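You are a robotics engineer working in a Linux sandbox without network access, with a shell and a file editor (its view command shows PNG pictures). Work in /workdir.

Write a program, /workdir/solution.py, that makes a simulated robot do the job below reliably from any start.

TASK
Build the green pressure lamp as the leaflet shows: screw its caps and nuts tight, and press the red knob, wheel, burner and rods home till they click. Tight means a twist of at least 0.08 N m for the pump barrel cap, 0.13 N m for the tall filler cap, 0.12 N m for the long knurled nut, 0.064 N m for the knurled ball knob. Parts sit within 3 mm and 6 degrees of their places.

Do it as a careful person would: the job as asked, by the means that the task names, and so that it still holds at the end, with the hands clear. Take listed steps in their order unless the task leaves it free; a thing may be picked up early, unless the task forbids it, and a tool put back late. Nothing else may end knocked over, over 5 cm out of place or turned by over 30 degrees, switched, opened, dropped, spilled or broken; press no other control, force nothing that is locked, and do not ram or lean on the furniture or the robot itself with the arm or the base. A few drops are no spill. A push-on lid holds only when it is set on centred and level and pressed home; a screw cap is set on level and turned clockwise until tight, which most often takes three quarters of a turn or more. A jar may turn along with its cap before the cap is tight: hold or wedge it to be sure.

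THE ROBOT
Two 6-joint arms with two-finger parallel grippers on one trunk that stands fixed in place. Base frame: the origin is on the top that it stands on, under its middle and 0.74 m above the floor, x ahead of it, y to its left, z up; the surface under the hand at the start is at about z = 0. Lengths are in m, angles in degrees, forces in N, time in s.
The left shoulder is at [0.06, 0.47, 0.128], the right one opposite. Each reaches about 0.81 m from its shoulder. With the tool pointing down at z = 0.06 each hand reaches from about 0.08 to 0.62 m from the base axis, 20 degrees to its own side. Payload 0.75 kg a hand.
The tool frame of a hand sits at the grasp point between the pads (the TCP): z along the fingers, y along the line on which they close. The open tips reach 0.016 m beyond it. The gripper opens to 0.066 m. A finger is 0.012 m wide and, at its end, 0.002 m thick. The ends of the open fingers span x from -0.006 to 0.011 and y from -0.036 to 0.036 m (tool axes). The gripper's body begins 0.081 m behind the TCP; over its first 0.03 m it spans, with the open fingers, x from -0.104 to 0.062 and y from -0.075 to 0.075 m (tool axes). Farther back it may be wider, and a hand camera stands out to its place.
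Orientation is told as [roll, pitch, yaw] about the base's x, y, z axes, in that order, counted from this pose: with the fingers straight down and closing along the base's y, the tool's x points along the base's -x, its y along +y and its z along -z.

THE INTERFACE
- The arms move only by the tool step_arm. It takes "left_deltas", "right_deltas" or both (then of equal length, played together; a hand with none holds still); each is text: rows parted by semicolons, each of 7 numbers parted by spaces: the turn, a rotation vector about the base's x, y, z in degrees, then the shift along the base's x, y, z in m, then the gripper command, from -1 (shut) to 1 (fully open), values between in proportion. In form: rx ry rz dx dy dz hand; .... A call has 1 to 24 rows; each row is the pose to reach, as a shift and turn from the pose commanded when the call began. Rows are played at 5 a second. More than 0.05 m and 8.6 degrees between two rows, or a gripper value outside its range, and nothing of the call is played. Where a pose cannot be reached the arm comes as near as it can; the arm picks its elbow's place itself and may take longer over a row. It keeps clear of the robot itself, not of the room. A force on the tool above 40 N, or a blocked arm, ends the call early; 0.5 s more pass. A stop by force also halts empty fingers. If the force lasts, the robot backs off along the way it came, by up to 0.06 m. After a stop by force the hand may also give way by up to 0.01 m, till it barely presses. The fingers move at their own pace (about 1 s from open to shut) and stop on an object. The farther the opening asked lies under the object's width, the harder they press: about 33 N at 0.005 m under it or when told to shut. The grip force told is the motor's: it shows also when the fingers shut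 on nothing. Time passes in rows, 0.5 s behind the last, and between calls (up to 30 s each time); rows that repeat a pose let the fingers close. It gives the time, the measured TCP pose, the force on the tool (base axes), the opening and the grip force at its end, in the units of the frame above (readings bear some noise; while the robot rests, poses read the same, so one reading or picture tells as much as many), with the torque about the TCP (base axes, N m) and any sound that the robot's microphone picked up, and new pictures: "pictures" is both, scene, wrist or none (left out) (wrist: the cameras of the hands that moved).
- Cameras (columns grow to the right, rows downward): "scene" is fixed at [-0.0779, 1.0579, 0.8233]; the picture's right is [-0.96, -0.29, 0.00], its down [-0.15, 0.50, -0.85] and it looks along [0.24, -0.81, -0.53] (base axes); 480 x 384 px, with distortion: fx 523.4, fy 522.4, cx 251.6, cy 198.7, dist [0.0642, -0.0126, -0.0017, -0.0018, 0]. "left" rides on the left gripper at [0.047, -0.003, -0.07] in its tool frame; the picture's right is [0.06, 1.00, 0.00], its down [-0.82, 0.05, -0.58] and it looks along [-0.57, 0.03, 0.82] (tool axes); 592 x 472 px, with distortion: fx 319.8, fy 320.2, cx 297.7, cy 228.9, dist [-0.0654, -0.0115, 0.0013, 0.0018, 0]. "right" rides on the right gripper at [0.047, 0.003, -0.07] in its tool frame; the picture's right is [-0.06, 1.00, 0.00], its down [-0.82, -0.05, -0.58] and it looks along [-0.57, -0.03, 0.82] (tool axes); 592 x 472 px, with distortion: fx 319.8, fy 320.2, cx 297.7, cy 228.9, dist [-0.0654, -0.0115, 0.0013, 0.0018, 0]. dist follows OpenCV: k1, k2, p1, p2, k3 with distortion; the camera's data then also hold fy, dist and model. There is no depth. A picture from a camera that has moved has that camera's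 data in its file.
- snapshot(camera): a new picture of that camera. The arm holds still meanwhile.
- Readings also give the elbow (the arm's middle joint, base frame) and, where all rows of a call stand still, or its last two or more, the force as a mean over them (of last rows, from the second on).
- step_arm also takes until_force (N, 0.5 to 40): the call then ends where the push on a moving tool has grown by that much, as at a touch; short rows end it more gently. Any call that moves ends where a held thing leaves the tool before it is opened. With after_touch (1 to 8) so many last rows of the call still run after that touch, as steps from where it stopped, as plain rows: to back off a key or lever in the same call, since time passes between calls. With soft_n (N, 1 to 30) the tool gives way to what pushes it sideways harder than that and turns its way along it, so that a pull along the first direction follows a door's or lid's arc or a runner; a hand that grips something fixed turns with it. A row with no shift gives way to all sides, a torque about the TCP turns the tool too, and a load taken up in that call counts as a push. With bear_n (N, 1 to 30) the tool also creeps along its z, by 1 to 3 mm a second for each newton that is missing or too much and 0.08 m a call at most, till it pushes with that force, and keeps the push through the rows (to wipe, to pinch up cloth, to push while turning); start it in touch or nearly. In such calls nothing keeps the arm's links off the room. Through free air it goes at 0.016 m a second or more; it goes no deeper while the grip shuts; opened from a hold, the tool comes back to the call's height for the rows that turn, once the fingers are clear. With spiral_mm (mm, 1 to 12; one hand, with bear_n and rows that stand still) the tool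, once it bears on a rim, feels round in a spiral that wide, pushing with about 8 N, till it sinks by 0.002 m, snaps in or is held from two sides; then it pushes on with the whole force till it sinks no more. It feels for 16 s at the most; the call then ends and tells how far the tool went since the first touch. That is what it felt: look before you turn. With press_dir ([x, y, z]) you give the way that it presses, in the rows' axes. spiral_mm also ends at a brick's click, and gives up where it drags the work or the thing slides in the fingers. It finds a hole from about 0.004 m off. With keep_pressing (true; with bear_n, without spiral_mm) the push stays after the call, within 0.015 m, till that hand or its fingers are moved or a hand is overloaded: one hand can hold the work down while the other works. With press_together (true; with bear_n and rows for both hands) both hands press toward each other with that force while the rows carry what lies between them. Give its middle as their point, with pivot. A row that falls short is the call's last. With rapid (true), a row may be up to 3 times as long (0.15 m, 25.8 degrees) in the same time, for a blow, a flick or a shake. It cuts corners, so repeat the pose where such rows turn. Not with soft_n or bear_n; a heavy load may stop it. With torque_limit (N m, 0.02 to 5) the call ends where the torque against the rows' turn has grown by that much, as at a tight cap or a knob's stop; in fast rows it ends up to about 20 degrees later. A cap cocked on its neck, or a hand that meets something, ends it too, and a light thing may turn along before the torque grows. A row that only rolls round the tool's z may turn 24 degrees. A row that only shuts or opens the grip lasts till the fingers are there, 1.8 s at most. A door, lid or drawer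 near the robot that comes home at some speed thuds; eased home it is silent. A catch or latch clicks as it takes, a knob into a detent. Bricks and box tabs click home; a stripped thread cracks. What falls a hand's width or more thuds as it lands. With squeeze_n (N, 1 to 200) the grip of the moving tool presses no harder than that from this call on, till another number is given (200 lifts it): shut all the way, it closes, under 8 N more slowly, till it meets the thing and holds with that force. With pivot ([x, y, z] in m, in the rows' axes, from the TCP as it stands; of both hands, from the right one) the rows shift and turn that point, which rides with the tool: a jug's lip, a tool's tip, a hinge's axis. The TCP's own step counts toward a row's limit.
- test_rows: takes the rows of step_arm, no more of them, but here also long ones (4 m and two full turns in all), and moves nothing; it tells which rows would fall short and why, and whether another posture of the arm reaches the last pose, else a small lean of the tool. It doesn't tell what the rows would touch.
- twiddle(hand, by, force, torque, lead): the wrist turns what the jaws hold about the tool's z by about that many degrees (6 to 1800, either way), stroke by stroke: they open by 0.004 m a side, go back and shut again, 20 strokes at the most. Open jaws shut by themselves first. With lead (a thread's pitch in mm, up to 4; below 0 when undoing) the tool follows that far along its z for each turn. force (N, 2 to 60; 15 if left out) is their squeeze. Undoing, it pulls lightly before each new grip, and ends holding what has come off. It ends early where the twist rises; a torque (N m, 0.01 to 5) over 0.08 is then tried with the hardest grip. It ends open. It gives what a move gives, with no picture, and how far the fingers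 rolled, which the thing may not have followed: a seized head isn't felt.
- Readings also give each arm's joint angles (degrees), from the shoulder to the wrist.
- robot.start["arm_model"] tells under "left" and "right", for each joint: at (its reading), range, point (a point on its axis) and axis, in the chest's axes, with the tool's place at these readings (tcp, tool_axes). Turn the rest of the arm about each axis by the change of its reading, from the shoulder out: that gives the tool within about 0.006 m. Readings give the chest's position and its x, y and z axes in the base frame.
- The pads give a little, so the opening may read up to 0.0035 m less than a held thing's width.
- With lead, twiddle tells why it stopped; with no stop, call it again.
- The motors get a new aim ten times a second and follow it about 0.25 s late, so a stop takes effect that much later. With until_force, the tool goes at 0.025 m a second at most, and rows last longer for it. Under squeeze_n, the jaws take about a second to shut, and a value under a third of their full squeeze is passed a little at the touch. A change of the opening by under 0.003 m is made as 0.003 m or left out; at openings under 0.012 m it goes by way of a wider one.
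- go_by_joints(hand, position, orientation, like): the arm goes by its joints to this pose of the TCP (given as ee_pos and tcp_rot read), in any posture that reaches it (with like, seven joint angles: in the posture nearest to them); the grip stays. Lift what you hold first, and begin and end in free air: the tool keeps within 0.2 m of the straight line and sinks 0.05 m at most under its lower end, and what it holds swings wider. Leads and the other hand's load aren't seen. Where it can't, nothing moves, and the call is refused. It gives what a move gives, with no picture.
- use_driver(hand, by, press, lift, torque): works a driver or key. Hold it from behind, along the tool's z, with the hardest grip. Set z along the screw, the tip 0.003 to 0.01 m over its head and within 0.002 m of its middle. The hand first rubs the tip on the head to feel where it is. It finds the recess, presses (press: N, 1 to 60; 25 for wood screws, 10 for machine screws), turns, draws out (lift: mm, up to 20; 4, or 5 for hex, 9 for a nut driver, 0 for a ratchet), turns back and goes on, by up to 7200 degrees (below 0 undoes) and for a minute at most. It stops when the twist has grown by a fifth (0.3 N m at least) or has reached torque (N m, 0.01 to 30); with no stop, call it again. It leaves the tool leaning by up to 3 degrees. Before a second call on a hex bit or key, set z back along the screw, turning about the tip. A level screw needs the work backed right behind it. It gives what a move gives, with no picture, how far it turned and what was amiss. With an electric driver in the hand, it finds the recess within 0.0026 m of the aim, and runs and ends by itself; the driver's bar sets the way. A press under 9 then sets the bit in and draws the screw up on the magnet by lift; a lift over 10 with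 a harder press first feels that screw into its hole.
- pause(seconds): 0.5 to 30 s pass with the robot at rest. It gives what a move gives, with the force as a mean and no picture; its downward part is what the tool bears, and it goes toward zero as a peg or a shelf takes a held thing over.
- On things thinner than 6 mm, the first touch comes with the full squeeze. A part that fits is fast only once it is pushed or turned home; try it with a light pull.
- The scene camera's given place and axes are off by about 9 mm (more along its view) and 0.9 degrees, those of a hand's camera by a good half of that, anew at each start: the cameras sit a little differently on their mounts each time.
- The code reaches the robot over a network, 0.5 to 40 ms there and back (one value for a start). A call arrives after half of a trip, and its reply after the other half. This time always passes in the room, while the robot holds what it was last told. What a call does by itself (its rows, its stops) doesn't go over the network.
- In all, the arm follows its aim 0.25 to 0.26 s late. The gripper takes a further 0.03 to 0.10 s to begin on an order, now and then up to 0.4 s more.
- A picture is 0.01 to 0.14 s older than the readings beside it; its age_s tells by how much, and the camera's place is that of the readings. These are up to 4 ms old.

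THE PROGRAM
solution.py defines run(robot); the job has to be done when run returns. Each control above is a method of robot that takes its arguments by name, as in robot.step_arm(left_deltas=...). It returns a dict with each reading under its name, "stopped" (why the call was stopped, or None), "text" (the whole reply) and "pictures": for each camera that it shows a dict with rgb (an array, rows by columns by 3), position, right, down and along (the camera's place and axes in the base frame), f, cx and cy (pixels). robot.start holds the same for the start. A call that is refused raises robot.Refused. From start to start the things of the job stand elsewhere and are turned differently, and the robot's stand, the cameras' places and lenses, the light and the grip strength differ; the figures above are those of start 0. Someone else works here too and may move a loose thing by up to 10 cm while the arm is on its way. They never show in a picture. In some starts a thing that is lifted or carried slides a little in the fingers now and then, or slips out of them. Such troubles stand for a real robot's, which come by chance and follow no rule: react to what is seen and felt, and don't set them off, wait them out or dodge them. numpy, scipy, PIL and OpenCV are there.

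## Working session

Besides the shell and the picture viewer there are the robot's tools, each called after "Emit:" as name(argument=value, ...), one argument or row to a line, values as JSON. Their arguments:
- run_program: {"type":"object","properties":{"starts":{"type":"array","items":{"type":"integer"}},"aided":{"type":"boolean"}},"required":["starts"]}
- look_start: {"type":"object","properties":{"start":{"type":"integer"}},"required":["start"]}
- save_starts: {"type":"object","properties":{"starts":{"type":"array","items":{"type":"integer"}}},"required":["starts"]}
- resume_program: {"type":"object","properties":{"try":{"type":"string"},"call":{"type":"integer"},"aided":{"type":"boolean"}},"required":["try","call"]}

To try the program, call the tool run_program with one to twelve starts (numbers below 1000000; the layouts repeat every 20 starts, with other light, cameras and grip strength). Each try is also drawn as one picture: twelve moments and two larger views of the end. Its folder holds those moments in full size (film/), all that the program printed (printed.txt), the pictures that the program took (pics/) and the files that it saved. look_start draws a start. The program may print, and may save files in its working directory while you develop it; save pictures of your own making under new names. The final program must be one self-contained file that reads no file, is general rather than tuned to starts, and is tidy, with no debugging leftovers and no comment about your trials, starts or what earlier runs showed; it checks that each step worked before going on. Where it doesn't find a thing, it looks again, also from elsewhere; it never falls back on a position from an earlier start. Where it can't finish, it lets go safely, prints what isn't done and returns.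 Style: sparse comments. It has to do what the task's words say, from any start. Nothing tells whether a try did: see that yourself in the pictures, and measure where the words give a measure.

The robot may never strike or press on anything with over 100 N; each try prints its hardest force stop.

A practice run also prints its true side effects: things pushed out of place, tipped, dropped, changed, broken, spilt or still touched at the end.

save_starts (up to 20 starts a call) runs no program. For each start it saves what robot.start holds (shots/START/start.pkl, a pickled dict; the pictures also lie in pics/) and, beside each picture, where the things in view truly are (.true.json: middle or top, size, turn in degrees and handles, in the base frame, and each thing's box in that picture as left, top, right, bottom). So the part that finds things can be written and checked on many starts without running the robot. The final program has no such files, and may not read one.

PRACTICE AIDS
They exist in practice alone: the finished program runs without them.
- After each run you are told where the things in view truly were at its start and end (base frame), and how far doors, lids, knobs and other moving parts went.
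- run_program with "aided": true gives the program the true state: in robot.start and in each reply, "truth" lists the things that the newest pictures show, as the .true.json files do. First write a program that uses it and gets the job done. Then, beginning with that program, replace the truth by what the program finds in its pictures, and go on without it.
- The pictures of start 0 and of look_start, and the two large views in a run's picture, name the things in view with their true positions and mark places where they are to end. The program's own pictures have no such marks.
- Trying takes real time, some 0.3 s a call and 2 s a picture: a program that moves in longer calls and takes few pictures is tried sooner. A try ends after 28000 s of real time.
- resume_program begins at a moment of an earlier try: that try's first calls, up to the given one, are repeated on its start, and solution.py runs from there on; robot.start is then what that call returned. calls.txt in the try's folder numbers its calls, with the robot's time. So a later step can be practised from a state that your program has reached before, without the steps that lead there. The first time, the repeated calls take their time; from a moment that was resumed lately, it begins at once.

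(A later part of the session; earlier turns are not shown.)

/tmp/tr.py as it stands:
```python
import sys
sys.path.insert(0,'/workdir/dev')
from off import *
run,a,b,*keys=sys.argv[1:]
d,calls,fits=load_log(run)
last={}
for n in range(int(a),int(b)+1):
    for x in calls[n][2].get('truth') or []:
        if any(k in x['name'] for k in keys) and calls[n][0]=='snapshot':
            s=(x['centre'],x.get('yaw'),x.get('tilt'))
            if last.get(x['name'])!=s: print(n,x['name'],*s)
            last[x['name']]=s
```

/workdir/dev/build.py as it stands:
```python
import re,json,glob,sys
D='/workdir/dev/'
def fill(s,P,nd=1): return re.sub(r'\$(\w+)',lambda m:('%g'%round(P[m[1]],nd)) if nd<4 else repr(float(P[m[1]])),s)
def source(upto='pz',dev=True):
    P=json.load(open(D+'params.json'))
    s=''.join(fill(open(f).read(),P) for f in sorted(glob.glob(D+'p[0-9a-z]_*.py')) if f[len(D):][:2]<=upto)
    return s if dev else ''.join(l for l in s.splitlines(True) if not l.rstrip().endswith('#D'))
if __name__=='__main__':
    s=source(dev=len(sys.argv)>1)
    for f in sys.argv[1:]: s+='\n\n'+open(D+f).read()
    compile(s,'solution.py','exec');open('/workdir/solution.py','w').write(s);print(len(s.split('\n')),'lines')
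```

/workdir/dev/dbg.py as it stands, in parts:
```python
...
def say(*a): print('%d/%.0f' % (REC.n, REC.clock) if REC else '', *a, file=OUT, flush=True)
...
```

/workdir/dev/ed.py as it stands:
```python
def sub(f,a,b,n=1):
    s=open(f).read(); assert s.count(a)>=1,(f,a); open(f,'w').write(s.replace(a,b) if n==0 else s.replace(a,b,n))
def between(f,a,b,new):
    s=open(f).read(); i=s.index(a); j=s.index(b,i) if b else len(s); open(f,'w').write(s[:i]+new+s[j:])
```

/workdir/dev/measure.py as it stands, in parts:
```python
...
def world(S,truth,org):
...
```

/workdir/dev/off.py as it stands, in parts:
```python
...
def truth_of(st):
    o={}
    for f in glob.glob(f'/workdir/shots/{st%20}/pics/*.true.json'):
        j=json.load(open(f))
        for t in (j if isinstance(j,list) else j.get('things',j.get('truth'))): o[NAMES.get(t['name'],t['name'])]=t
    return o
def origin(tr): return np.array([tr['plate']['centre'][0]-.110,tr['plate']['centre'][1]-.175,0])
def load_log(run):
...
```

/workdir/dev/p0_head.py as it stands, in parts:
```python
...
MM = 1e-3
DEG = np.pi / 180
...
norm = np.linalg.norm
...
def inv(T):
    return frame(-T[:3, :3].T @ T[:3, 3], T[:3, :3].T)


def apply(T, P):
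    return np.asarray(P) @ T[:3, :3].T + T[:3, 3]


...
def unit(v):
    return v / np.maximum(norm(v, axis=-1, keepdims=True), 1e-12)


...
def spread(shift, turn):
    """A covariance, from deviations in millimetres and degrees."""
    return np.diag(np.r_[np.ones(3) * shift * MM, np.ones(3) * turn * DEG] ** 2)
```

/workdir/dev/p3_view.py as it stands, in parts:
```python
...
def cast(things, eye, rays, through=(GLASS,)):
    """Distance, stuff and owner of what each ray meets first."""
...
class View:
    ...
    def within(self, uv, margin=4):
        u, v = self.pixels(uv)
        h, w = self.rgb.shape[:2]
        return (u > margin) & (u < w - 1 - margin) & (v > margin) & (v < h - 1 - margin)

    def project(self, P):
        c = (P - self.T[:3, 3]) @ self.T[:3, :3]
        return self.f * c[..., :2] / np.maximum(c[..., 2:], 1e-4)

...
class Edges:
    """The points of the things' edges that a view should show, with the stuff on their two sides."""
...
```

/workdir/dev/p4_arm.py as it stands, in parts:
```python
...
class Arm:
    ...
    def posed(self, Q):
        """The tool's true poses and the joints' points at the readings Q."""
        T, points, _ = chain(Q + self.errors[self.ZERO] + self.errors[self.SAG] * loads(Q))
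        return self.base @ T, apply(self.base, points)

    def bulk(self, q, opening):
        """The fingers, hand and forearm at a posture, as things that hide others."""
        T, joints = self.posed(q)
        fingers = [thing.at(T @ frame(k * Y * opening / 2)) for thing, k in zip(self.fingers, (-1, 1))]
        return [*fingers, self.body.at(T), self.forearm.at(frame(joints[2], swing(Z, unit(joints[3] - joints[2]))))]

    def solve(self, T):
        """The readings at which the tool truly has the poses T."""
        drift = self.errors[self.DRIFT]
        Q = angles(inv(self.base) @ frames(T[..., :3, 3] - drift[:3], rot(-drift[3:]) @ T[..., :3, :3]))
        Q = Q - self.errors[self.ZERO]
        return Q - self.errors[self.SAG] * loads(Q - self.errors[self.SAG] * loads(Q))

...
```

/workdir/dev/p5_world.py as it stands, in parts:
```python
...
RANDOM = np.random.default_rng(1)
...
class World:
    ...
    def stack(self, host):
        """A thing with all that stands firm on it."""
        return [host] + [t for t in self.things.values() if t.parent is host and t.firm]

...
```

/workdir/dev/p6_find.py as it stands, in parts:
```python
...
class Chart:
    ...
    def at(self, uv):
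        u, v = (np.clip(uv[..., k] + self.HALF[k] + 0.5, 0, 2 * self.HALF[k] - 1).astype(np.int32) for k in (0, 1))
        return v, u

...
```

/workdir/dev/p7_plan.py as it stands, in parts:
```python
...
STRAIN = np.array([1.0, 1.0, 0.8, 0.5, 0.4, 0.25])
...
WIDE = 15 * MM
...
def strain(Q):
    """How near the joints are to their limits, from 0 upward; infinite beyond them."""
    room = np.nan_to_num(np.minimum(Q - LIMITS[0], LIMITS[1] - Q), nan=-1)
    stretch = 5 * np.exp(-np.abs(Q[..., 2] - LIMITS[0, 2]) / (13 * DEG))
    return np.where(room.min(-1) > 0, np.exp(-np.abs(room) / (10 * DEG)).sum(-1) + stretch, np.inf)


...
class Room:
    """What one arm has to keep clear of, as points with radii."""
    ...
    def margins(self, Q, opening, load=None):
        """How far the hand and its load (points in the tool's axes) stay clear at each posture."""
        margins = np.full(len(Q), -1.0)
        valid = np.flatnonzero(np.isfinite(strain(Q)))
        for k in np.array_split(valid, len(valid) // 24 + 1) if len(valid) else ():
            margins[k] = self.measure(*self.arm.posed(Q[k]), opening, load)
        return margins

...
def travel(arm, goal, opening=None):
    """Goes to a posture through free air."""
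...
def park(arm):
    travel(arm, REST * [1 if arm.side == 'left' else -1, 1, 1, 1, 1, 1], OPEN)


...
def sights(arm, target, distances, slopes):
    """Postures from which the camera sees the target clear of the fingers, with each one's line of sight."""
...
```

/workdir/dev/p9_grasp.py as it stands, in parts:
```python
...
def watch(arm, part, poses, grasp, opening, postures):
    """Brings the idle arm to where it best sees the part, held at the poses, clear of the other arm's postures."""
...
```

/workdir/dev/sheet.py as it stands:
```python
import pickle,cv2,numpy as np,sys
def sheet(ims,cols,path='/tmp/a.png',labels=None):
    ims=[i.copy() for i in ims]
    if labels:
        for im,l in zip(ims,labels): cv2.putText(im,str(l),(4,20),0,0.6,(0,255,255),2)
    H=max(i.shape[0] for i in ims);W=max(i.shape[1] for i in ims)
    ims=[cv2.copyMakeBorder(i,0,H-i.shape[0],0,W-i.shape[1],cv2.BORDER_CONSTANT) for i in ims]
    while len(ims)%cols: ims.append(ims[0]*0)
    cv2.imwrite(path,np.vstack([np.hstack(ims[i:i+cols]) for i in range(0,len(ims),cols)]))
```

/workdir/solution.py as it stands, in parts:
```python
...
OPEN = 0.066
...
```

```bash
cd /workdir/runs; R=015 /tmp/seg 40 hood | grep -v "creep" | cut -c1-200 | head -24; echo; R=015 /tmp/seg 42 ring | grep -v "creep\|  fit" | cut -c1-200 | head -24; echo;  R=015 /tmp/seg 44 "rod 2" | grep -v "creep\|  fit" | cut -c1-200 | head -5; grep -h "thud" 01[2-5]_start*/out.txt | grep -v RESULT | wc -l;  grep "thud" 01[2-5]_start*/out.txt | grep -v RESULT | cut -c1-250
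```

```text
1630/1583   plan hood right to tank (0.0 0.0 205.5|0.0 0.0 0.0) cost 2.5 = 0.7 + 1.8 lean 30 turn 90>75 [59.  9. 76.  4. 67. -8.] total 2.5
1630/1583   watch 50 best 1.09 own 0.13 far 0.18
1634/1595   fit r1634 22 0.45 [1030] cam 0.4 
1634/1595   fit r1634 ['hood'] 0.64 [312] cam 0.0 
1636/1596   fit r1636 22 0.47 [959] cam 0.2 
1636/1596   fit r1636 ['hood'] 0.63 [364] cam 0.0 
1644/1602    at grasp (1.0 -0.2 1.5|0.0 -0.4 0.0)
1645/1603    gripped opening 54.4 [-2.8 -0.1  4.6]
1648/1605   fit l1647 21 0.42 [491] cam 0.3 
1648/1605   fit l1647 19 0.39 [456] cam 0.1 tank 0.6 plate 0.6 ring 0.5 baffle 0.6 generator 0.6 plunger 0.6 rod 1 0.5 rod 2 0.7 rod 3 0.5 rod 4 0.7 knob 0.6 wheel 0.7 pump cap 0.6 strainer 0.6 nut 0.
1648/1605   fit l1647 21 0.41 [496] cam 0.1 
1648/1605   fit r1648 21 0.42 [690] cam 0.1 
1648/1605   fit r1648 19 0.30 [449] cam 0.0 
1648/1605   fit r1648 21 0.42 [689] cam 0.4 
1648/1605   fit l1647 ['finger', 'finger'] 0.61 [48] cam 0.0 
1648/1605   fit l1647r1648 ['hood'] 0.57 [98, 352] cam 0.1 
1648/1605   fit l1647r1648 ['hood'] 0.57 [98, 352] cam 0.1 
1648/1605   fit l1647r1648 ['hood'] 0.57 [98, 352] cam 0.1 
1648/1605    observe hood True (161.9 -339.7 45.2|-0.0 -0.2 0.5) local (24.3 -0.3 46.1|110.2 -110.2 -30.2)
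1651/1612   fit l1650 21 0.40 [484] cam 0.1 
1651/1612   fit l1650 19 0.38 [451] cam 0.0 
1651/1612   fit l1650 21 0.40 [486] cam 0.2 
1651/1612   fit r1651 21 0.00 [] cam 0.0 
1651/1612   fit r1651 19 0.00 [] cam 0.0 

1578/1582   plan ring left to tank (0.0 0.0 209.0|0.0 0.0 0.0) cost 4.9 = 1.3 + 3.7 lean -40 turn 255>165 [-66.  17.  74.  32.  62. 125.] total 4.9
1578/1582   watch 58 best 0.86 own 0.12 far 0.17
1591/1599    at grasp (-1.2 0.0 1.5|-0.9 0.7 -0.5)
1592/1600    gripped opening 2.2 [-0.6  1.7  5.5]
1593/1602    >> step_arm stopped in row 7 (left hand): the held thing left the tool; the commanded pose is now the measured one stopped in row 7 (left hand): the held thing left the tool; the commande
1593/1602 TROUBLE the left arm was stopped 
1603/1615   find ring 0.11 (107.6 324.9 22.5|0.1 0.5 -1.2) ring 0.11 (107.6 324.9 22.5|0.1 0.5 -1.2) ring 0.02 (107.7 325.0 25.4|-179.9 1.9 1.0)
1605/1641   inspect ring [0.56] [783.] [0.29] (108.1 325.0 21.5|0.2 0.2 -1.2)
1605/1641   inspect ring [0.56] [783.] [0.29] (108.1 325.0 21.5|0.2 0.2 -1.2)
1607/1646   inspect ring [0.55] [1576.] [0.28] (107.8 325.0 22.1|0.1 0.4 -1.2)
1607/1646   plan ring left to tank (0.0 0.0 209.0|0.0 0.0 0.0) cost 5.2 = 1.3 + 3.9 lean -40 turn 240>150 [-61.  15.  77.  21.  53. 146.] total 5.2
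1607/1646   watch 51 best 0.77 own 0.04 far 0.17
1618/1658    at grasp (-1.0 0.2 1.0|-0.1 0.2 0.1)
1619/1658    gripped opening 1.9 [ 0.8 -2.3  5.8]
1622/1660    observe ring True (107.5 322.1 56.7|-0.1 0.5 -3.0) local (-4.6 52.2 16.5|131.1 77.6 47.9)
1625/1666    observe ring True (-4.0 2.8 299.1|0.3 0.2 -96.1) local (-5.0 52.2 16.9|131.1 77.8 48.2)
1630/1669    observe ring True (-1.9 2.2 291.9|-1.4 -0.1 -96.2) local (-4.6 52.3 15.9|130.7 77.6 47.4)
1635/1672    observe ring True (-1.8 2.8 288.5|-3.6 -0.3 -96.4) local (-3.1 52.7 13.3|129.0 75.6 44.3)
1639/1675    gate 0 (-1.8 2.5 282.7|-0.1 -0.3 -95.7) off [0.63 0.27 0.24]
1641/1677    down (-2.3 2.7 279.8|0.4 0.1 -95.5) short 0.3 [2.2 2.1 3.2]
1651/1686    observe ring True (-1.6 1.4 224.5|4.9 4.5 -96.0) local (-7.0 52.2 17.6|129.1 78.7 49.5)
1655/1690    gate 1 (-2.3 0.7 225.6|-0.7 0.3 -95.8) off [-0.29 -0.2   1.67]
1663/1696    down (-1.3 1.1 215.7|-0.1 -0.6 -96.3) short -5.4 [ 5.4 -6.6  2.6]
1668/1698    observe ring True (-0.9 1.4 210.2|-0.5 -0.0 -95.8) local (1.8 -0.1 198.1|-0.3 -0.1 -89.7)

1209/1232   plan rod 2 left to tank (-42.0 42.0 114.0|0.0 0.0 0.0) cost 4.3 = 1.2 + 3.1 lean -40 turn 30>60 [-48.  35.  51. -42.  86. -99.] total 7.6
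1209/1232   watch 64 best 2.09 own 0.24 far 0.20
1222/1253    at grasp (-1.6 0.5 2.8|-0.7 -0.2 -0.1)
1223/1254    gripped opening 6.2 [0.7 0.9 4. ]
1226/1256    observe rod 2 True (-27.2 338.6 58.5|0.5 0.6 0.4) local (-42.0 -0.5 63.7|-36.3 136.7 -12.5)
3
015_start46/out.txt:1169/1178    >> step_arm None heard: thud
015_start49/out.txt:1731/1716    >> step_arm stopped in row 11 (right hand): the held thing left the tool; the commanded pose is now the measured one heard: thud|stops so far: 1, the hardest at 40 N|stopped in row 11 (right hand): the held thing left
015_start49/out.txt:2296/2199    >> step_arm None heard: thud|stops so far: 1, the hardest at 40 N
```

```bash
cd /workdir/runs; R=015 /tmp/seg 40 hood | grep -v "creep" | cut -c1-220 | sed -n '25,75p' | grep -v "fit r.* 0.00"; R=015 /tmp/seg 49 hood | grep -v "creep\|  fit\|stops so far: 1, the hardest at 40 N$" | cut -c1-200 | head -14
```

```text
1651/1612   fit l1650 ['finger', 'finger'] 0.59 [79] cam 0.1 finger 0.8 finger 0.8
1651/1612   fit l1650r1651 ['hood'] 0.50 [345, 347] cam 0.1 hood 1.3
1651/1612   fit l1650r1651 ['hood'] 0.50 [346, 347] cam 0.1 hood 1.3
1651/1612   fit l1650r1651 ['hood'] 0.50 [346, 346] cam 0.2 hood 1.3
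1651/1612    observe hood True (-0.6 -2.5 298.1|-0.8 0.3 -22.1) local (25.0 -0.2 47.6|109.8 -109.8 -30.7)
1656/1614   fit l1655 21 0.42 [478] cam 0.0 
1656/1614   fit l1655 19 0.39 [444] cam 0.0 
1656/1614   fit l1655 21 0.42 [478] cam 0.2 
1656/1614   fit l1655 ['finger', 'finger'] 0.56 [86] cam 0.0 
1656/1614   fit l1655r1656 ['hood'] 0.52 [401, 348] cam 0.1 
1656/1614   fit l1655r1656 ['hood'] 0.52 [401, 348] cam 0.1 
1656/1614   fit l1655r1656 ['hood'] 0.52 [401, 348] cam 0.1 
1656/1614    observe hood True (-0.3 -2.4 291.8|-0.0 0.2 -21.7) local (25.0 -0.2 47.6|109.8 -109.8 -30.7)
1661/1617   fit l1660 21 0.39 [468] cam 0.0 
1661/1617   fit l1660 19 0.39 [434] cam 0.0 tank 0.6 plate 0.6 ring 0.6 baffle 0.6 generator 0.6 plunger 0.6 rod 1 0.6 rod 2 0.6 rod 3 0.6 rod 4 0.6 knob 0.6 wheel 0.6 pump cap 0.6 strainer 0.6 nut 0.6 filler cap 0.6 col
1661/1617   fit l1660 21 0.41 [465] cam 0.5 tank 0.5 plate 0.5 ring 0.5 baffle 0.5 generator 0.5 plunger 0.5 rod 1 0.6 rod 3 0.6 knob 0.5 pump cap 0.5 strainer 0.5 nut 0.5 filler cap 0.5 collar 0.5 burner 0.5 globe 0.5
1661/1617   fit l1660 ['finger', 'finger'] 0.55 [89] cam 0.0 
1661/1617   fit l1660r1661 ['hood'] 0.53 [412, 349] cam 0.1 
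1661/1617   fit l1660r1661 ['hood'] 0.53 [412, 349] cam 0.0 
1661/1617   fit l1660r1661 ['hood'] 0.53 [412, 349] cam 0.0 
1661/1617    observe hood True (-1.0 -3.1 287.7|0.1 0.5 -21.8) local (25.0 -0.1 47.6|109.7 -109.8 -30.7)
1662/1618    gate 0 (-0.8 -3.3 284.7|-0.1 0.6 -21.8) off [0.1  0.06 2.29]
1665/1621    down (-0.7 -4.3 279.4|-0.3 0.4 -21.5) short 0.0 [6.1 9.5 6.3]
1675/1628   fit l1674 21 0.39 [48] cam 0.0 
1675/1628   fit l1674 19 0.43 [47] cam 0.2 tank 2.0 plate 2.0 ring 2.0 baffle 2.0 generator 1.9 plunger 2.0 rod 1 2.2 rod 2 1.8 rod 3 2.2 rod 4 1.9 knob 2.0 wheel 1.8 pump cap 2.0 strainer 2.1 nut 1.9 filler cap 2.1 coll
1675/1628   fit l1674 21 0.44 [50] cam 0.1 
1712/1688   plan hood right to tank (0.0 0.0 205.5|0.0 0.0 0.0) cost 2.5 = 1.0 + 1.5 lean 40 turn 75>90 [ 57.   3.  87.   8.  52. -15.] total 2.5
1712/1688   watch 73 best 1.11 own 0.14 far 0.18
1726/1708    at grasp (1.9 1.2 2.0|-0.4 0.1 0.2)
1727/1709    gripped opening 54.5 [ 1.3 -1.1  3.8]
1730/1711    observe hood True (154.1 -339.7 48.3|0.3 0.5 -0.2) local (28.4 0.2 41.4|88.3 -115.4 -31.7)
1731/1716    >> step_arm stopped in row 11 (right hand): the held thing left the tool; the commanded pose is now the measured one heard: thud|stops so far: 1, the hardest at 40 N|stopped in row 11 (ri
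1731/1716 TROUBLE the right arm was stopped on its way 
1741/1733   find hood 0.29 (173.0 -206.4 12.0|-0.1 -0.1 0.0) hood -0.11 (172.9 -205.5 11.9|-2.1 -1.1 0.0) hood -0.25 (177.7 -221.5 64.9|169.8 0.5 -9.0)
1743/1736   inspect hood [0.74] [380.] [0.47] (172.7 -206.7 11.9|-0.1 0.2 -0.0)
1745/1742   inspect hood [0.76] [656.] [0.49] (172.7 -206.7 11.9|-0.0 0.2 -0.0)
1745/1742   plan hood right to tank (0.0 0.0 205.5|0.0 0.0 0.0) cost 2.9 = 1.1 + 1.7 lean 40 turn 315>105 [ 52.   6.  84.  22.  59. -37.] total 2.9
1745/1742   watch 75 best 1.15 own 0.20 far 0.18
1759/1759    at grasp (3.1 0.5 2.3|-0.0 -0.5 0.1)
1760/1760    gripped opening 54.7 [1.8 3.9 4.3]
```

```bash
cd /workdir/runs; R=015 /tmp/seg 40 hood | grep -v "creep" | cut -c1-130 | sed -n '76,125p' | grep -v "fit r.* 0.00"; python /tmp/tr.py 015_start40 1660 1700 hood burner | cut -c1-200 | tail -12
```

```text
1675/1628   fit l1674 ['finger', 'finger'] 0.63 [110] cam 0.0 
1675/1628   fit l1674r1675 ['hood'] 0.59 [348, 352] cam 0.0 
1675/1628   fit l1674r1675 ['hood'] 0.59 [348, 352] cam 0.0 
1675/1628   fit l1674r1675 ['hood'] 0.59 [348, 352] cam 0.0 
1675/1628    observe hood True (-0.9 -3.4 245.8|-0.0 0.4 -21.0) local (25.1 -0.1 47.4|109.8 -109.8 -30.7)
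1683/1633   fit l1682 21 0.00 [6] cam 0.0 
1683/1633   fit l1682 19 0.00 [6] cam 0.0 
1683/1633   fit l1682 21 0.00 [6] cam 0.0 
1683/1633   fit l1682 21 0.00 [6] cam 0.0 
1683/1633   fit l1682 21 0.00 [6] cam 0.0 
1683/1633   fit l1682 21 0.00 [6] cam 0.0 
1683/1633   fit l1682 21 0.00 [6] cam 0.0 
1683/1633   fit l1682 21 0.00 [6] cam 0.0 
1683/1633   fit l1682 ['finger', 'finger'] 0.61 [113] cam 0.0 
1683/1633   fit l1682r1683 ['hood'] 0.60 [310, 352] cam 0.0 
1683/1633   fit l1682r1683 ['hood'] 0.60 [310, 352] cam 0.0 
1683/1633   fit l1682r1683 ['hood'] 0.60 [310, 352] cam 0.0 
1683/1633    observe hood True (-1.6 -3.4 239.2|0.1 0.6 -20.6) local (25.1 -0.1 47.4|109.7 -109.8 -30.7)
1687/1637    gate 1 (-0.8 -2.5 237.2|0.4 0.5 -20.2) off [0.3  0.4  0.75]
1689/1640    down (-1.7 -2.5 231.2|1.5 0.1 -19.8) short 13.6 [ 4.6  8.5 10.4]
1693/1642   fit l1692 21 0.00 [4] cam 0.0 
1693/1642   fit l1692 19 0.00 [4] cam 0.0 
1693/1642   fit l1692 21 0.00 [4] cam 0.0 
1693/1642   fit l1692 21 0.00 [4] cam 0.0 
1693/1642   fit l1692 21 0.00 [4] cam 0.0 
1693/1642   fit l1692 21 0.00 [4] cam 0.0 
1693/1642   fit l1692 21 0.00 [4] cam 0.0 
1693/1642   fit l1692 21 0.00 [4] cam 0.0 
1693/1642   fit l1692 ['finger', 'finger'] 0.61 [112] cam 0.0 
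1660 burner plate [0.309, -0.034, 0.128] -97.0 0
1660 green enamel hood [0.309, -0.034, 0.314] 96.0 0
1660 twin-mantle burner [0.295, -0.031, 0.204] -100.0 0
1674 green enamel hood [0.309, -0.034, 0.272] 96.0 0
1682 green enamel hood [0.308, -0.034, 0.266] 97.0 1
1692 green enamel hood [0.309, -0.033, 0.265] 98.0 5
```

```bash
cd /workdir/runs; R=015 /tmp/seg 40 hood | grep -v "  fit" | cut -c1-190 | sed -n '/1683.1633    observe/,$p' | head -60; python /tmp/tr.py 015_start40 1690 1790 hood | cut -c1-200 | head -20
```

```text
1683/1633    observe hood True (-1.6 -3.4 239.2|0.1 0.6 -20.6) local (25.1 -0.1 47.4|109.7 -109.8 -30.7)
1683/1633      creep [ 0.39  0.21 -0.79 -0.21 -0.38  0.  ] [-0.02  0.    0.18  0.   -0.24 -0.22] [-1. -1.  1.  1. -1. -1.] [5.2 8.3 4.2]
1684/1635      creep [-0.42  0.9  -0.89 -0.19 -0.24 -0.43] [ 0.    0.    0.23  0.25 -0.34  0.  ] [-1. -1.  1.  1. -1. -1.] [ 2.9  4.3 -0.7]
1685/1635      creep [-0.43  1.08 -0.9  -0.17 -0.25 -0.42] [ 0.    0.    0.25  0.29 -0.4   0.  ] [-1. -1.  1.  1. -1. -1.] [3.9 7.  3. ]
1686/1636      creep [-0.65 -0.72 -1.05 -0.66 -0.11 -0.39] [ 0.   -0.11  0.29  0.04  0.    0.  ] [-1. -1.  1.  1. -1. -1.] [4.1 6.6 3.3]
1687/1637    gate 1 (-0.8 -2.5 237.2|0.4 0.5 -20.2) off [0.3  0.4  0.75]
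1687/1637      creep [ -0.3   -0.4  -10.    -0.52  -0.27   0.  ] [ 0.    0.    1.7   0.04 -1.09 -0.38] [-1. -1.  1.  1. -1. -1.] [4.  6.2 2. ]
1688/1638      creep [  0.83   0.17 -10.    -0.76  -0.12   0.06] [-0.04  0.    1.81  0.   -1.56 -0.43] [-1. -1.  1.  1. -1. -1.] [3.7 7.  7.1]
1689/1640    down (-1.7 -2.5 231.2|1.5 0.1 -19.8) short 13.6 [ 4.6  8.5 10.4]
1693/1642    observe hood True (-0.0 -0.2 238.6|4.9 -1.4 -19.9) local (22.3 -0.6 48.8|112.5 -112.2 -28.1)
1693/1642      creep [ 1.05  0.61 -0.02 -4.61  2.36  0.01] [ 0.    2.23 -3.93 -0.43  4.58  0.64] [ 0.  1. -1. -1.  1.  1.] [-4.4 -7.5 -7.1]
1694/1643      creep [ 0.45  1.05  0.   -1.92  0.67  0.34] [ 0.    1.05 -1.75 -0.02  1.78  0.  ] [ 0.  1. -1. -1.  1.  1.] [-4.8 -9.2 -7. ]
1695/1644      creep [ 0.41  0.85  0.   -1.33  0.31  0.24] [ 0.    0.73 -1.2  -0.02  1.16  0.  ] [ 0.  1. -1. -1.  1.  1.] [-5.2 -7.7 -7.6]
1696/1644      creep [-0.69 -1.13  0.   -0.58 -0.1   0.01] [ 0.    0.   -0.11 -0.03  0.48  0.  ] [ 0.  1. -1. -1.  1.  1.] [-5.  -9.1 -6.9]
1697/1645    gate 1 (-1.2 -2.9 237.9|-0.1 0.6 -19.9) off [-0.04  0.39  1.48]
1697/1645      creep [  0.04  -0.39 -10.    -0.03  -0.44   0.  ] [ 0.    0.    1.71 -0.06 -1.05  0.  ] [ 0.  1. -1. -1.  1.  1.] [-5.4 -7.8 -6.9]
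1698/1647      creep [ -1.47  -0.58 -10.    -0.15  -0.09   0.01] [ 0.18  0.    1.64 -0.18 -0.8   0.  ] [ 0.  1.  1. -1. -1.  1.] [0.8 1.8 9.3]
1699/1648    down (-0.7 -3.0 229.5|0.2 0.1 -19.8) short 11.8 [ 2.1  2.4 14.4]
1703/1650    observe hood True (1.4 2.8 239.9|7.9 -2.0 -20.2) local (16.3 -1.2 50.8|118.3 -117.2 -21.6)
1703/1650      creep [ 0.59 -0.68 -1.07 -7.38  3.47  0.02] [ 0.    3.43 -5.86 -0.47  6.9   0.77] [ 0.  1. -1. -1.  1.  1.] [-5.4 -9.  -7.3]
1704/1651      creep [-0.23  1.45  0.27 -3.52  1.54  0.22] [ 0.28  1.9  -3.25 -0.45  3.21  0.4 ] [ 0.  1. -1. -1.  1.  1.] [-6.1 -8.5 -8. ]
1705/1652      creep [ 0.71  0.52  1.22 -1.64  0.8   0.06] [ 0.    0.97 -1.83 -0.1   1.62  0.14] [ 1.  1. -1. -1.  1.  1.] [-5.3 -9.4 -7.9]
1706/1653      creep [ 0.36 -0.21  0.23 -1.1   0.43 -0.09] [ 0.    0.53 -0.95 -0.12  0.97  0.16] [ 1.  1. -1. -1.  1.  1.] [-6.1 -9.3 -9.1]
1707/1653    gate 1 (-1.4 -3.6 237.2|0.4 0.2 -20.3) off [-0.56 -0.69  0.83]
1707/1653      creep [  0.6    0.25 -10.    -0.49   0.01   0.  ] [ 0.07  1.    0.   -0.29  0.63  0.  ] [ 1.  1. -1. -1.  1.  1.] [ -6.2 -10.   -9.7]
1708/1655      creep [ -0.16  -0.04 -10.     0.43  -0.12  -0.06] [ 0.    0.    1.77  0.   -0.97  0.  ] [ 1.  1. -1. -1.  1.  1.] [-6.2 -8.6 -3.9]
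1709/1656    down (0.1 -3.7 229.6|-0.3 0.0 -20.4) short 11.9 [ 2.2  4.9 20.2]
1713/1658    observe hood True (2.3 3.0 239.5|8.0 -1.7 -20.3) local (9.6 -1.6 52.0|123.5 -122.3 -13.2)
1713/1658      creep [-0.13  0.28 -0.63 -7.59  3.22  0.02] [ 0.43  3.8  -6.44 -0.99  6.4   0.89] [ 0.  1. -1.  0.  1.  1.] [ -6.1  -9.5 -10.1]
1714/1660      creep [-0.19  1.18  0.26 -4.13  1.88  0.38] [ 0.24  2.28 -3.93 -0.34  3.4   0.16] [ 1.  1. -1. -1.  1.  1.] [ -6.4 -10.1  -9.3]
1715/1660      creep [ 0.17  0.14  0.66 -2.32  1.36  0.26] [ 0.    1.29 -2.33  0.    1.96  0.  ] [ 1.  1. -1. -1.  1.  1.] [ -6.8 -11.4  -9.9]
1716/1661      creep [ 0.24  0.08  0.2  -1.3   1.07  0.21] [ 0.    0.83 -1.47  0.    1.2   0.  ] [ 1.  1. -1. -1.  1.  1.] [ -7.2 -11.4 -10.2]
1717/1662    gate 1 (0.0 -2.3 236.3|1.0 -0.5 -20.4) off [ 0.19  0.36 -0.12]
1717/1662      creep [  0.26   0.22 -10.    -0.88   0.86   0.  ] [ 0.    1.06  0.   -0.03  0.71  0.  ] [ 1.  1. -1. -1.  1.  1.] [ -6.8 -12.6  -9.6]
1718/1663      creep [  0.53   0.22 -10.     0.01   0.26  -0.04] [ 0.    1.04  0.   -0.1   0.63  0.  ] [ 1.  1. -1. -1.  1.  1.] [-5.4 -8.4 -3.1]
1719/1665      creep [  0.23   1.01 -10.     0.53   0.25   0.05] [0.03 1.04 0.   0.   0.47 0.  ] [ 1.  1. -1. -1.  1.  1.] [-0.9 -2.7  8.3]
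1720/1666      creep [ -0.23   0.55 -10.     0.97  -0.03   0.17] [ 0.04  0.    1.89  0.   -0.88  0.  ] [ 1.  1. -1. -1.  1.  1.] [-5.2 -8.2  7.1]
1721/1668    down (-2.0 -5.2 219.1|-2.1 0.7 -20.6) short 1.5 [ 3.1  4.4 24.6]
1723/1670 TROUBLE the right arm cannot reach that far 
1728/1677   inspect hood [0.22] [380.] [-0.05] (-1.3 -2.8 221.0|-1.8 1.2 -19.9)
1730/1681   inspect hood [0.24] [744.] [-0.03] (-1.7 -2.4 225.7|1.2 0.7 -20.0)
1730/1681 TROUBLE the hood is not where it was 
1738/1694   find 
1744/1704   find 
1752/1724   find hood -0.38 (49.7 5.3 273.0|-179.3 0.0 -0.3) hood -0.40 (-1.9 -5.2 220.2|-1.2 -0.0 -20.0) hood -0.43 (-2.5 -4.6 214.9|-0.1 7.1 -6.2)
1758/1735   find hood -0.12 (-3.6 0.1 230.2|8.5 0.2 -20.1) hood -0.29 (-1.7 -5.3 222.3|0.3 -3.1 -6.4)
1764/1748   find hood -0.28 (-1.4 -7.2 218.5|-4.2 -1.5 -19.9) hood -0.28 (3.5 -7.0 218.0|-3.7 -2.0 -6.6)
1770/1762   find hood -0.24 (-0.5 -6.0 219.2|-4.9 -1.1 -6.5) hood -0.25 (-0.6 -7.0 220.3|-6.0 -1.6 -19.8)
1776/1774   find hood -0.18 (-0.3 -2.6 217.2|2.7 1.8 -6.6) hood -0.45 (-2.0 -5.4 220.1|-2.1 0.7 -20.0)
1782/1785   find hood -0.27 (-0.1 -4.0 215.8|-2.2 0.0 -6.6) hood -0.30 (-2.4 -6.1 219.1|-5.1 1.3 -20.0)
1788/1795   find hood -0.29 (-2.4 -6.2 219.1|-5.2 1.3 -20.0) hood -0.30 (-0.7 -4.3 216.5|-2.8 0.5 -6.5)
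1794/1808   find hood -0.45 (-2.0 -5.4 220.1|-2.1 0.7 -20.0) hood -0.45 (-0.6 -3.5 217.6|-0.0 0.2 -6.6)
1800/1820   find hood -0.24 (-2.1 -3.2 220.9|0.3 1.2 -6.6) hood -0.26 (-2.6 -5.4 223.0|-3.1 0.1 -20.0)
1806/1832   find hood -0.32 (-18.6 505.3 135.8|-177.4 -0.0 -2.4) hood -0.33 (39.5 512.8 79.3|2.7 -0.7 0.0) hood -0.33 (64.2 510.8 80.7|-3.4 1.3 -0.0)
1812/1845   find hood -0.45 (-2.0 -5.4 220.1|-2.1 0.7 -20.0) hood -0.45 (-0.6 -3.5 217.6|-0.0 0.2 -6.6)
1818/1856   find hood -0.26 (56.9 511.6 132.0|-177.8 -0.1 -7.6) hood -0.30 (80.5 513.4 82.7|5.3 2.3 -0.0) hood -0.31 (54.7 507.1 80.7|1.4 -2.2 0.1)
1824/1867   find hood -0.45 (-2.0 -5.4 220.1|-2.1 0.7 -20.0) hood -0.45 (-0.6 -3.5 217.6|-0.0 0.2 -6.6)
1830/1875   find hood -0.31 (-329.7 498.5 131.0|-175.7 -0.1 -1.4) hood -0.31 (-307.8 501.4 131.5|-177.5 0.0 5.1) hood -0.45 (-2.0 -5.4 220.1|-2.1 0.7 -20.0)
1830/1875 TROUBLE the hood is nowhere to be seen 
1838/1891   find 
1692 green enamel hood [0.309, -0.033, 0.265] 98.0 5
1702 green enamel hood [0.309, -0.031, 0.266] 98.0 8
1712 green enamel hood [0.31, -0.031, 0.266] 97.0 8
1713 green enamel hood [0.311, -0.031, 0.266] 97.0 8
1728 green enamel hood [0.31, -0.03, 0.256] 101.0 10
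```

```bash
cd /workdir/dev; cat > /tmp/e.py <<'E'
from ed import *
between('p9_grasp.py',"def watch(",None,'''def watch(arm, part, poses, grasp, opening, postures):
    """Brings the idle arm to where it best sees the part, held at the poses, and the lamp beside it.
    It keeps clear of the other arm's postures."""
    worker, others, stages = arm.other, [t for t in arm.world.things.values() if t is not part], []
    lamp = np.vstack([apply(t.T, t.outline) for t in arm.world.stack(arm.world.things['tank']) if t is not part])[::7]

    def view_at(eye, q):
        view = copy.copy(eye.view)
        view.T = eye.posed(q)[0] @ eye.mount
        return view

    def insight(view, ghost, hiding):
        edges = Edges(view, [ghost], [ghost, *others, *hiding], 6.0)
        J = np.c_[edges.push, np.cross(edges.P - ghost.T[:3, 3], edges.push)]
        return J.T @ J * 15 / (len(J) + 40)

    def doubt(q):
        view, fingers = view_at(arm, q), arm.bulk(q, OPEN)[:2]
        deviations = [np.diag(np.linalg.inv(known + insight(view, ghost, hand + fingers))) ** 0.5
                      for ghost, hand, known in stages]
        rays = lamp[view.within(view.project(lamp))] - view.T[:3, 3]
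        seen = cast([stages[0][0], *stages[0][1], *fingers], view.T[:3, 3], unit(rays))[0] > norm(rays, axis=1)
        return (np.average(deviations, 0, weights) @ np.r_[np.array([1, 1, 0.4]) / MM, np.array([0.4, 0.4, 0]) / DEG]
                + 2 * np.exp(-seen.sum() / 25))

    for T in poses:
        ghost, q = part.at(T), worker.solve(T @ grasp)
        hand = worker.bulk(q, opening)
        stages.append((ghost, hand, np.linalg.inv(spread(2, 4)) + 0.1 * insight(view_at(worker, q), ghost, hand[:2])))
    weights = (3, 1)[:len(poses)]
    target = np.average([apply(T, 0.7 * part.middle) for T in poses], 0, weights)
    swept = [part.at(worker.posed(q)[0] @ inv(grasp)) for q in postures if np.isfinite(q).all()]
    room, tried = Room(arm, close=swept, postures=postures), []
    for distances in ((0.14, 0.18, 0.24, 0.33), (0.4, 0.48)):
        Q, _, far, roll = sights(arm, target, np.array(distances) + part.sizes.max() / 2, (14, 26, 38, 52))
        cost = 0.1 * np.abs(roll) + 0.3 * strain(Q) + 0.1 * norm((Q - arm.q) * STRAIN, axis=1)
        order = np.argsort(cost + 3 * far + RANDOM.random(len(Q)))[:900]
        for k in np.array_split(order, len(order) // 30 + 1):
            if len(tried) < 50:
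                tried += [(cost[i] + doubt(Q[i]), i) for i in k[room.margins(Q[k], OPEN) > WIDE + 8 * MM]]
        if tried:
            say('  watch', len(tried), 'best %.2f' % min(tried)[0], 'own %.2f' % cost[min(tried)[1]], 'far %.2f' % far[min(tried)[1]], 'slope %.0f' % (np.arcsin(-_[min(tried)[1], 2]) / DEG))  #D
            return travel(arm, Q[min(tried)[1]], OPEN)
    say('  watch PARKED')  #D
    park(arm)
''')
E
PYTHONPATH=. python /tmp/e.py; grep -h -A3 "^hood\|^ring\|^globe\|^plate" /tmp/j0.txt | grep -v "^--" | cut -c1-120 | head -16; OMP_NUM_THREADS=1 python t_job.py 0 -v > /tmp/j0.txt 2>&1;  grep -h -A3 "^hood\|^ring\|^globe\|^plate" /tmp/j0.txt | grep -v "^--" | cut -c1-120; grep "START\|TROUBLE\|Error" /tmp/j0.txt
```

```text
plate
  plan plate left to tank (0.0 0.0 110.2|0.0 0.0 0.0) cost 1.8 = 0.7 + 1.1 lean -20 turn 75>75 [ -62.   23.   76.  -15. 
  watch 53 best 0.86 own 0.05 far 0.21
baffle
globe
  plan globe right to tank (0.0 0.0 112.6|0.0 0.0 0.0) cost 3.8 = 1.4 + 2.4 lean 40 turn 90>30 [ 64.   2.  97. -28.  50.
  watch 54 best 1.03 own 0.14 far 0.17
ring
  plan ring left to tank (0.0 0.0 209.0|0.0 0.0 0.0) cost 4.6 = 1.2 + 3.4 lean -40 turn 240>150 [-68.  12.  82.  28.  56
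  watch 60 best 0.96 own 0.11 far 0.21
hood
  plan hood right to tank (0.0 0.0 205.5|0.0 0.0 0.0) cost 2.5 = 1.0 + 1.5 lean 40 turn 90>75 [ 55.   4.  86.  16.  53. 
  watch 58 best 1.19 own 0.15 far 0.22
ball
plate
  plan plate left to tank (0.0 0.0 110.2|0.0 0.0 0.0) cost 2.7 = 1.0 + 1.7 lean -30 turn 75>75 [ -57.   34.   62.  -24. 
plate
  plan plate left to tank (0.0 0.0 110.2|0.0 0.0 0.0) cost 1.8 = 0.7 + 1.1 lean -20 turn 75>75 [ -62.   23.   76.  -15. 
  watch 58 best 0.95 own 0.07 far 0.21 slope 14
baffle
globe
  plan globe right to tank (0.0 0.0 112.6|0.0 0.0 0.0) cost 3.8 = 1.4 + 2.4 lean 40 turn 90>30 [ 64.   2.  97. -28.  50.
  watch 61 best 1.13 own 0.11 far 0.21 slope 26
ring
  plan ring left to tank (0.0 0.0 209.0|0.0 0.0 0.0) cost 4.4 = 1.4 + 3.0 lean -40 turn 255>75 [ -56.   13.   80.  -33. 
  watch 65 best 1.02 own 0.18 far 0.21 slope 26
hood
  plan hood right to tank (0.0 0.0 205.5|0.0 0.0 0.0) cost 2.5 = 1.0 + 1.5 lean 40 turn 90>75 [ 55.   4.  86.  16.  53. 
  watch 60 best 1.25 own 0.24 far 0.22 slope 38
ball
START 0 67s nut[r2.3 r3.9] rod 1[l1.4 r2.8]
```

```bash
cd /workdir/runs; for s in 45 46; do R=015 /tmp/seg $s "rod 1" | grep "find\|inspect\|TROUBLE\|plan\|thud" | cut -c1-175 | head -14; python /tmp/tr.py 015_start$s 1100 1400 rod | awk '$NF>30' | cut -c1-100 | head -4; done;  R=015 /tmp/seg 50 "rod 2" | grep "find\|inspect\|TROUBLE\|plan\|thud" | cut -c1-175 | head -10
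```

```text
1119/1084   plan rod 1 left to tank (42.0 -42.0 114.0|0.0 0.0 0.0) cost 5.6 = 1.9 + 3.7 lean -50 turn 285>75 [ -51.   39.   50.  -43.   73. -107.] total 5.6
1167/1131   inspect rod 1 [0.64 0.42] [122. 121.] [0.38 0.09] (30.4 -49.9 127.4|2.4 -8.3 138.0)
1169/1134   inspect rod 1 [0.65 0.51] [224. 218.] [0.38 0.18] (30.4 -50.7 126.9|2.0 -7.2 138.0)
1196/1158 TROUBLE the rod 1 does not click 
1200/1163   inspect rod 1 [0.27 0.23] [126. 121.] [-0.  -0.1] (36.2 -47.8 126.0|2.9 -5.9 143.6)
1202/1166   inspect rod 1 [0.31 0.3 ] [251. 242.] [ 0.04 -0.03] (37.1 -55.4 124.7|-0.3 1.0 143.6)
1202/1166 TROUBLE the rod 1 is not where it was 
1210/1177   find rod 1 0.03 (-16.7 78.2 123.6|26.1 82.4 -28.4) rod 1 0.00 (64.1 34.1 125.5|-114.3 23.0 115.3) rod 1 -0.04 (-15.1 64.6 126.6|19.0 85.3 -20.1)
1216/1205   find rod 1 0.01 (-45.0 71.0 128.0|47.3 77.5 -49.7) rod 1 -0.03 (-32.8 50.8 130.7|9.7 90.1 -9.6) rod 1 -0.04 (59.1 33.8 129.8|-121.8 6.5 126.3)
1224/1239   find rod 1 0.05 (238.3 51.6 4.1|-67.8 67.4 70.5) rod 1 0.04 (238.8 101.8 5.3|70.4 68.9 -70.0) rod 1 0.03 (238.0 124.1 7.5|71.0 70.7 -68.4)
1226/1258   inspect rod 1 [0.53 0.6 ] [112. 106.] [0.23 0.3 ] (239.1 144.3 5.7|70.1 68.0 -70.8)
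1229/1265   inspect rod 1 [0.52 0.54] [206. 196.] [0.22 0.23] (239.1 144.9 5.7|70.3 69.1 -69.8)
1229/1265 TROUBLE no grasp serves for the rod 1 
1233/1268   inspect rod 1 [0.62 0.57] [106. 114.] [0.31 0.28] (240.0 143.8 3.9|66.0 -68.9 68.4)
1122/1124   plan rod 1 left to tank (42.0 -42.0 114.0|0.0 0.0 0.0) cost 6.1 = 2.6 + 3.6 lean -60 turn 285>75 [ -44.   40.   54.  -59.   63. -100.] total 6.1
1169/1178    >> step_arm None heard: thud
1174/1186   inspect rod 1 [0.18 0.19] [129. 125.] [-0.09 -0.14] (39.4 -46.1 126.4|8.0 1.9 146.7)
1177/1197   inspect rod 1 [0.19 0.2 ] [248. 252.] [-0.08 -0.13] (40.5 -48.8 124.6|7.7 3.8 146.7)
1177/1197 TROUBLE the rod 1 is not where it was 
1185/1212   find rod 1 0.05 (48.7 42.1 130.5|-127.0 2.1 125.7) rod 1 -0.02 (-36.8 45.8 129.0|3.7 87.4 -3.8) rod 1 -0.06 (65.3 15.0 134.1|-122.3 15.4 117.2)
1191/1239   find rod 1 0.00 (53.4 30.6 134.7|114.8 21.2 -116.8) rod 1 -0.00 (59.9 30.3 128.6|-118.9 14.1 121.2) rod 1 -0.01 (5.3 385.2 9.0|1.1 1.0 -0.0)
1198/1269   find rod 1 0.09 (230.2 63.4 4.5|-70.3 65.3 73.6) rod 1 0.08 (230.6 50.8 4.6|-70.4 65.8 73.2) rod 1 0.07 (231.8 32.9 3.9|-70.2 65.3 73.6)
1200/1288   inspect rod 1 [0.56 0.61] [140. 138.] [0.27 0.31] (225.2 155.5 5.9|67.4 70.3 -67.6)
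1202/1291   inspect rod 1 [0.56 0.57] [232. 232.] [0.26 0.27] (225.0 155.5 6.2|67.4 70.1 -67.7)
1202/1291 TROUBLE no grasp serves for the rod 1 
1206/1294   inspect rod 1 [0.64 0.56] [138. 144.] [0.33 0.26] (226.4 154.2 3.9|68.4 -67.1 71.2)
1208/1295   inspect rod 1 [0.59 0.55] [232. 232.] [0.29 0.25] (225.4 154.6 5.5|70.3 -67.8 71.1)
1208/1295 TROUBLE no grasp serves for the rod 1 
1224/1215   plan rod 2 left to tank (-42.0 -42.0 114.0|0.0 0.0 0.0) cost 6.5 = 0.5 + 5.9 lean -20 turn 30>150 [-74.  35.  44.  13.  87. 142.] total 6.5
1255/1262 TROUBLE the left arm was stopped 
1257/1264   plan rod 2 left to tank (-42.0 42.0 114.0|0.0 0.0 0.0) cost 1.7 = 0.0 + 1.7 lean -170 turn 0>45 [ -60.   22.   65.  -10.   85. -129.] total 6.9
1333/1358   inspect rod 2 [0.25 0.31] [136. 134.] [-0.02 -0.02] (-37.6 44.4 231.6|168.8 56.3 -7.8)
1336/1366   inspect rod 2 [0.22 0.26] [282. 276.] [-0.05 -0.06] (-45.9 40.9 136.7|-1.1 5.9 36.8)
1336/1366 TROUBLE the rod 2 is not where it was 
1344/1381   find 
1350/1395   find 
1356/1407   find rod 2 0.08 (46.5 297.9 22.0|6.3 91.8 -6.1) rod 2 0.05 (138.8 287.9 14.8|-120.3 6.7 127.3) rod 2 0.01 (139.1 203.8 15.4|122.0 0.3 -132.0)
1358/1414   inspect rod 2 [0.36 0.36] [118. 111.] [0.06 0.06] (47.3 290.7 20.5|-0.2 88.9 0.3)Traceback (most recent call last):
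  File "/tmp/tr.py", line 8, in <module>
    for x in calls[n][2].get('truth') or []:
             ~~~~~^^^
KeyError: 1246
Traceback (most recent call last):
  File "/tmp/tr.py", line 8, in <module>
    for x in calls[n][2].get('truth') or []:
             ~~~~~^^^
KeyError: 1225
```

```bash
cd /workdir/dev; cat > /tmp/v.py <<'E'
from off import *
for run,n0 in (('015_start45',1150),('015_start46',1160),('015_start50',1250)):
    d,calls,fits=load_log(run);o=origin(truth_of(int(run[-2:])));seen=set()
    for n in sorted(calls):
        if n>n0:
            for t in calls[n][2].get('truth') or []:
                c=(np.array(t['centre'])-o)/MM
                if 'rod' in t['name'] and c[1]<320:
                    key=tuple((c/6).round())
                    if key not in seen: seen.add(key);print(run[-2:],n,t['name'],c.round(),t['yaw'],t['tilt'])
E
OMP_NUM_THREADS=1 PYTHONPATH=$PYTHONPATH:. python /tmp/v.py | head -40
```

```text
(no output)
```

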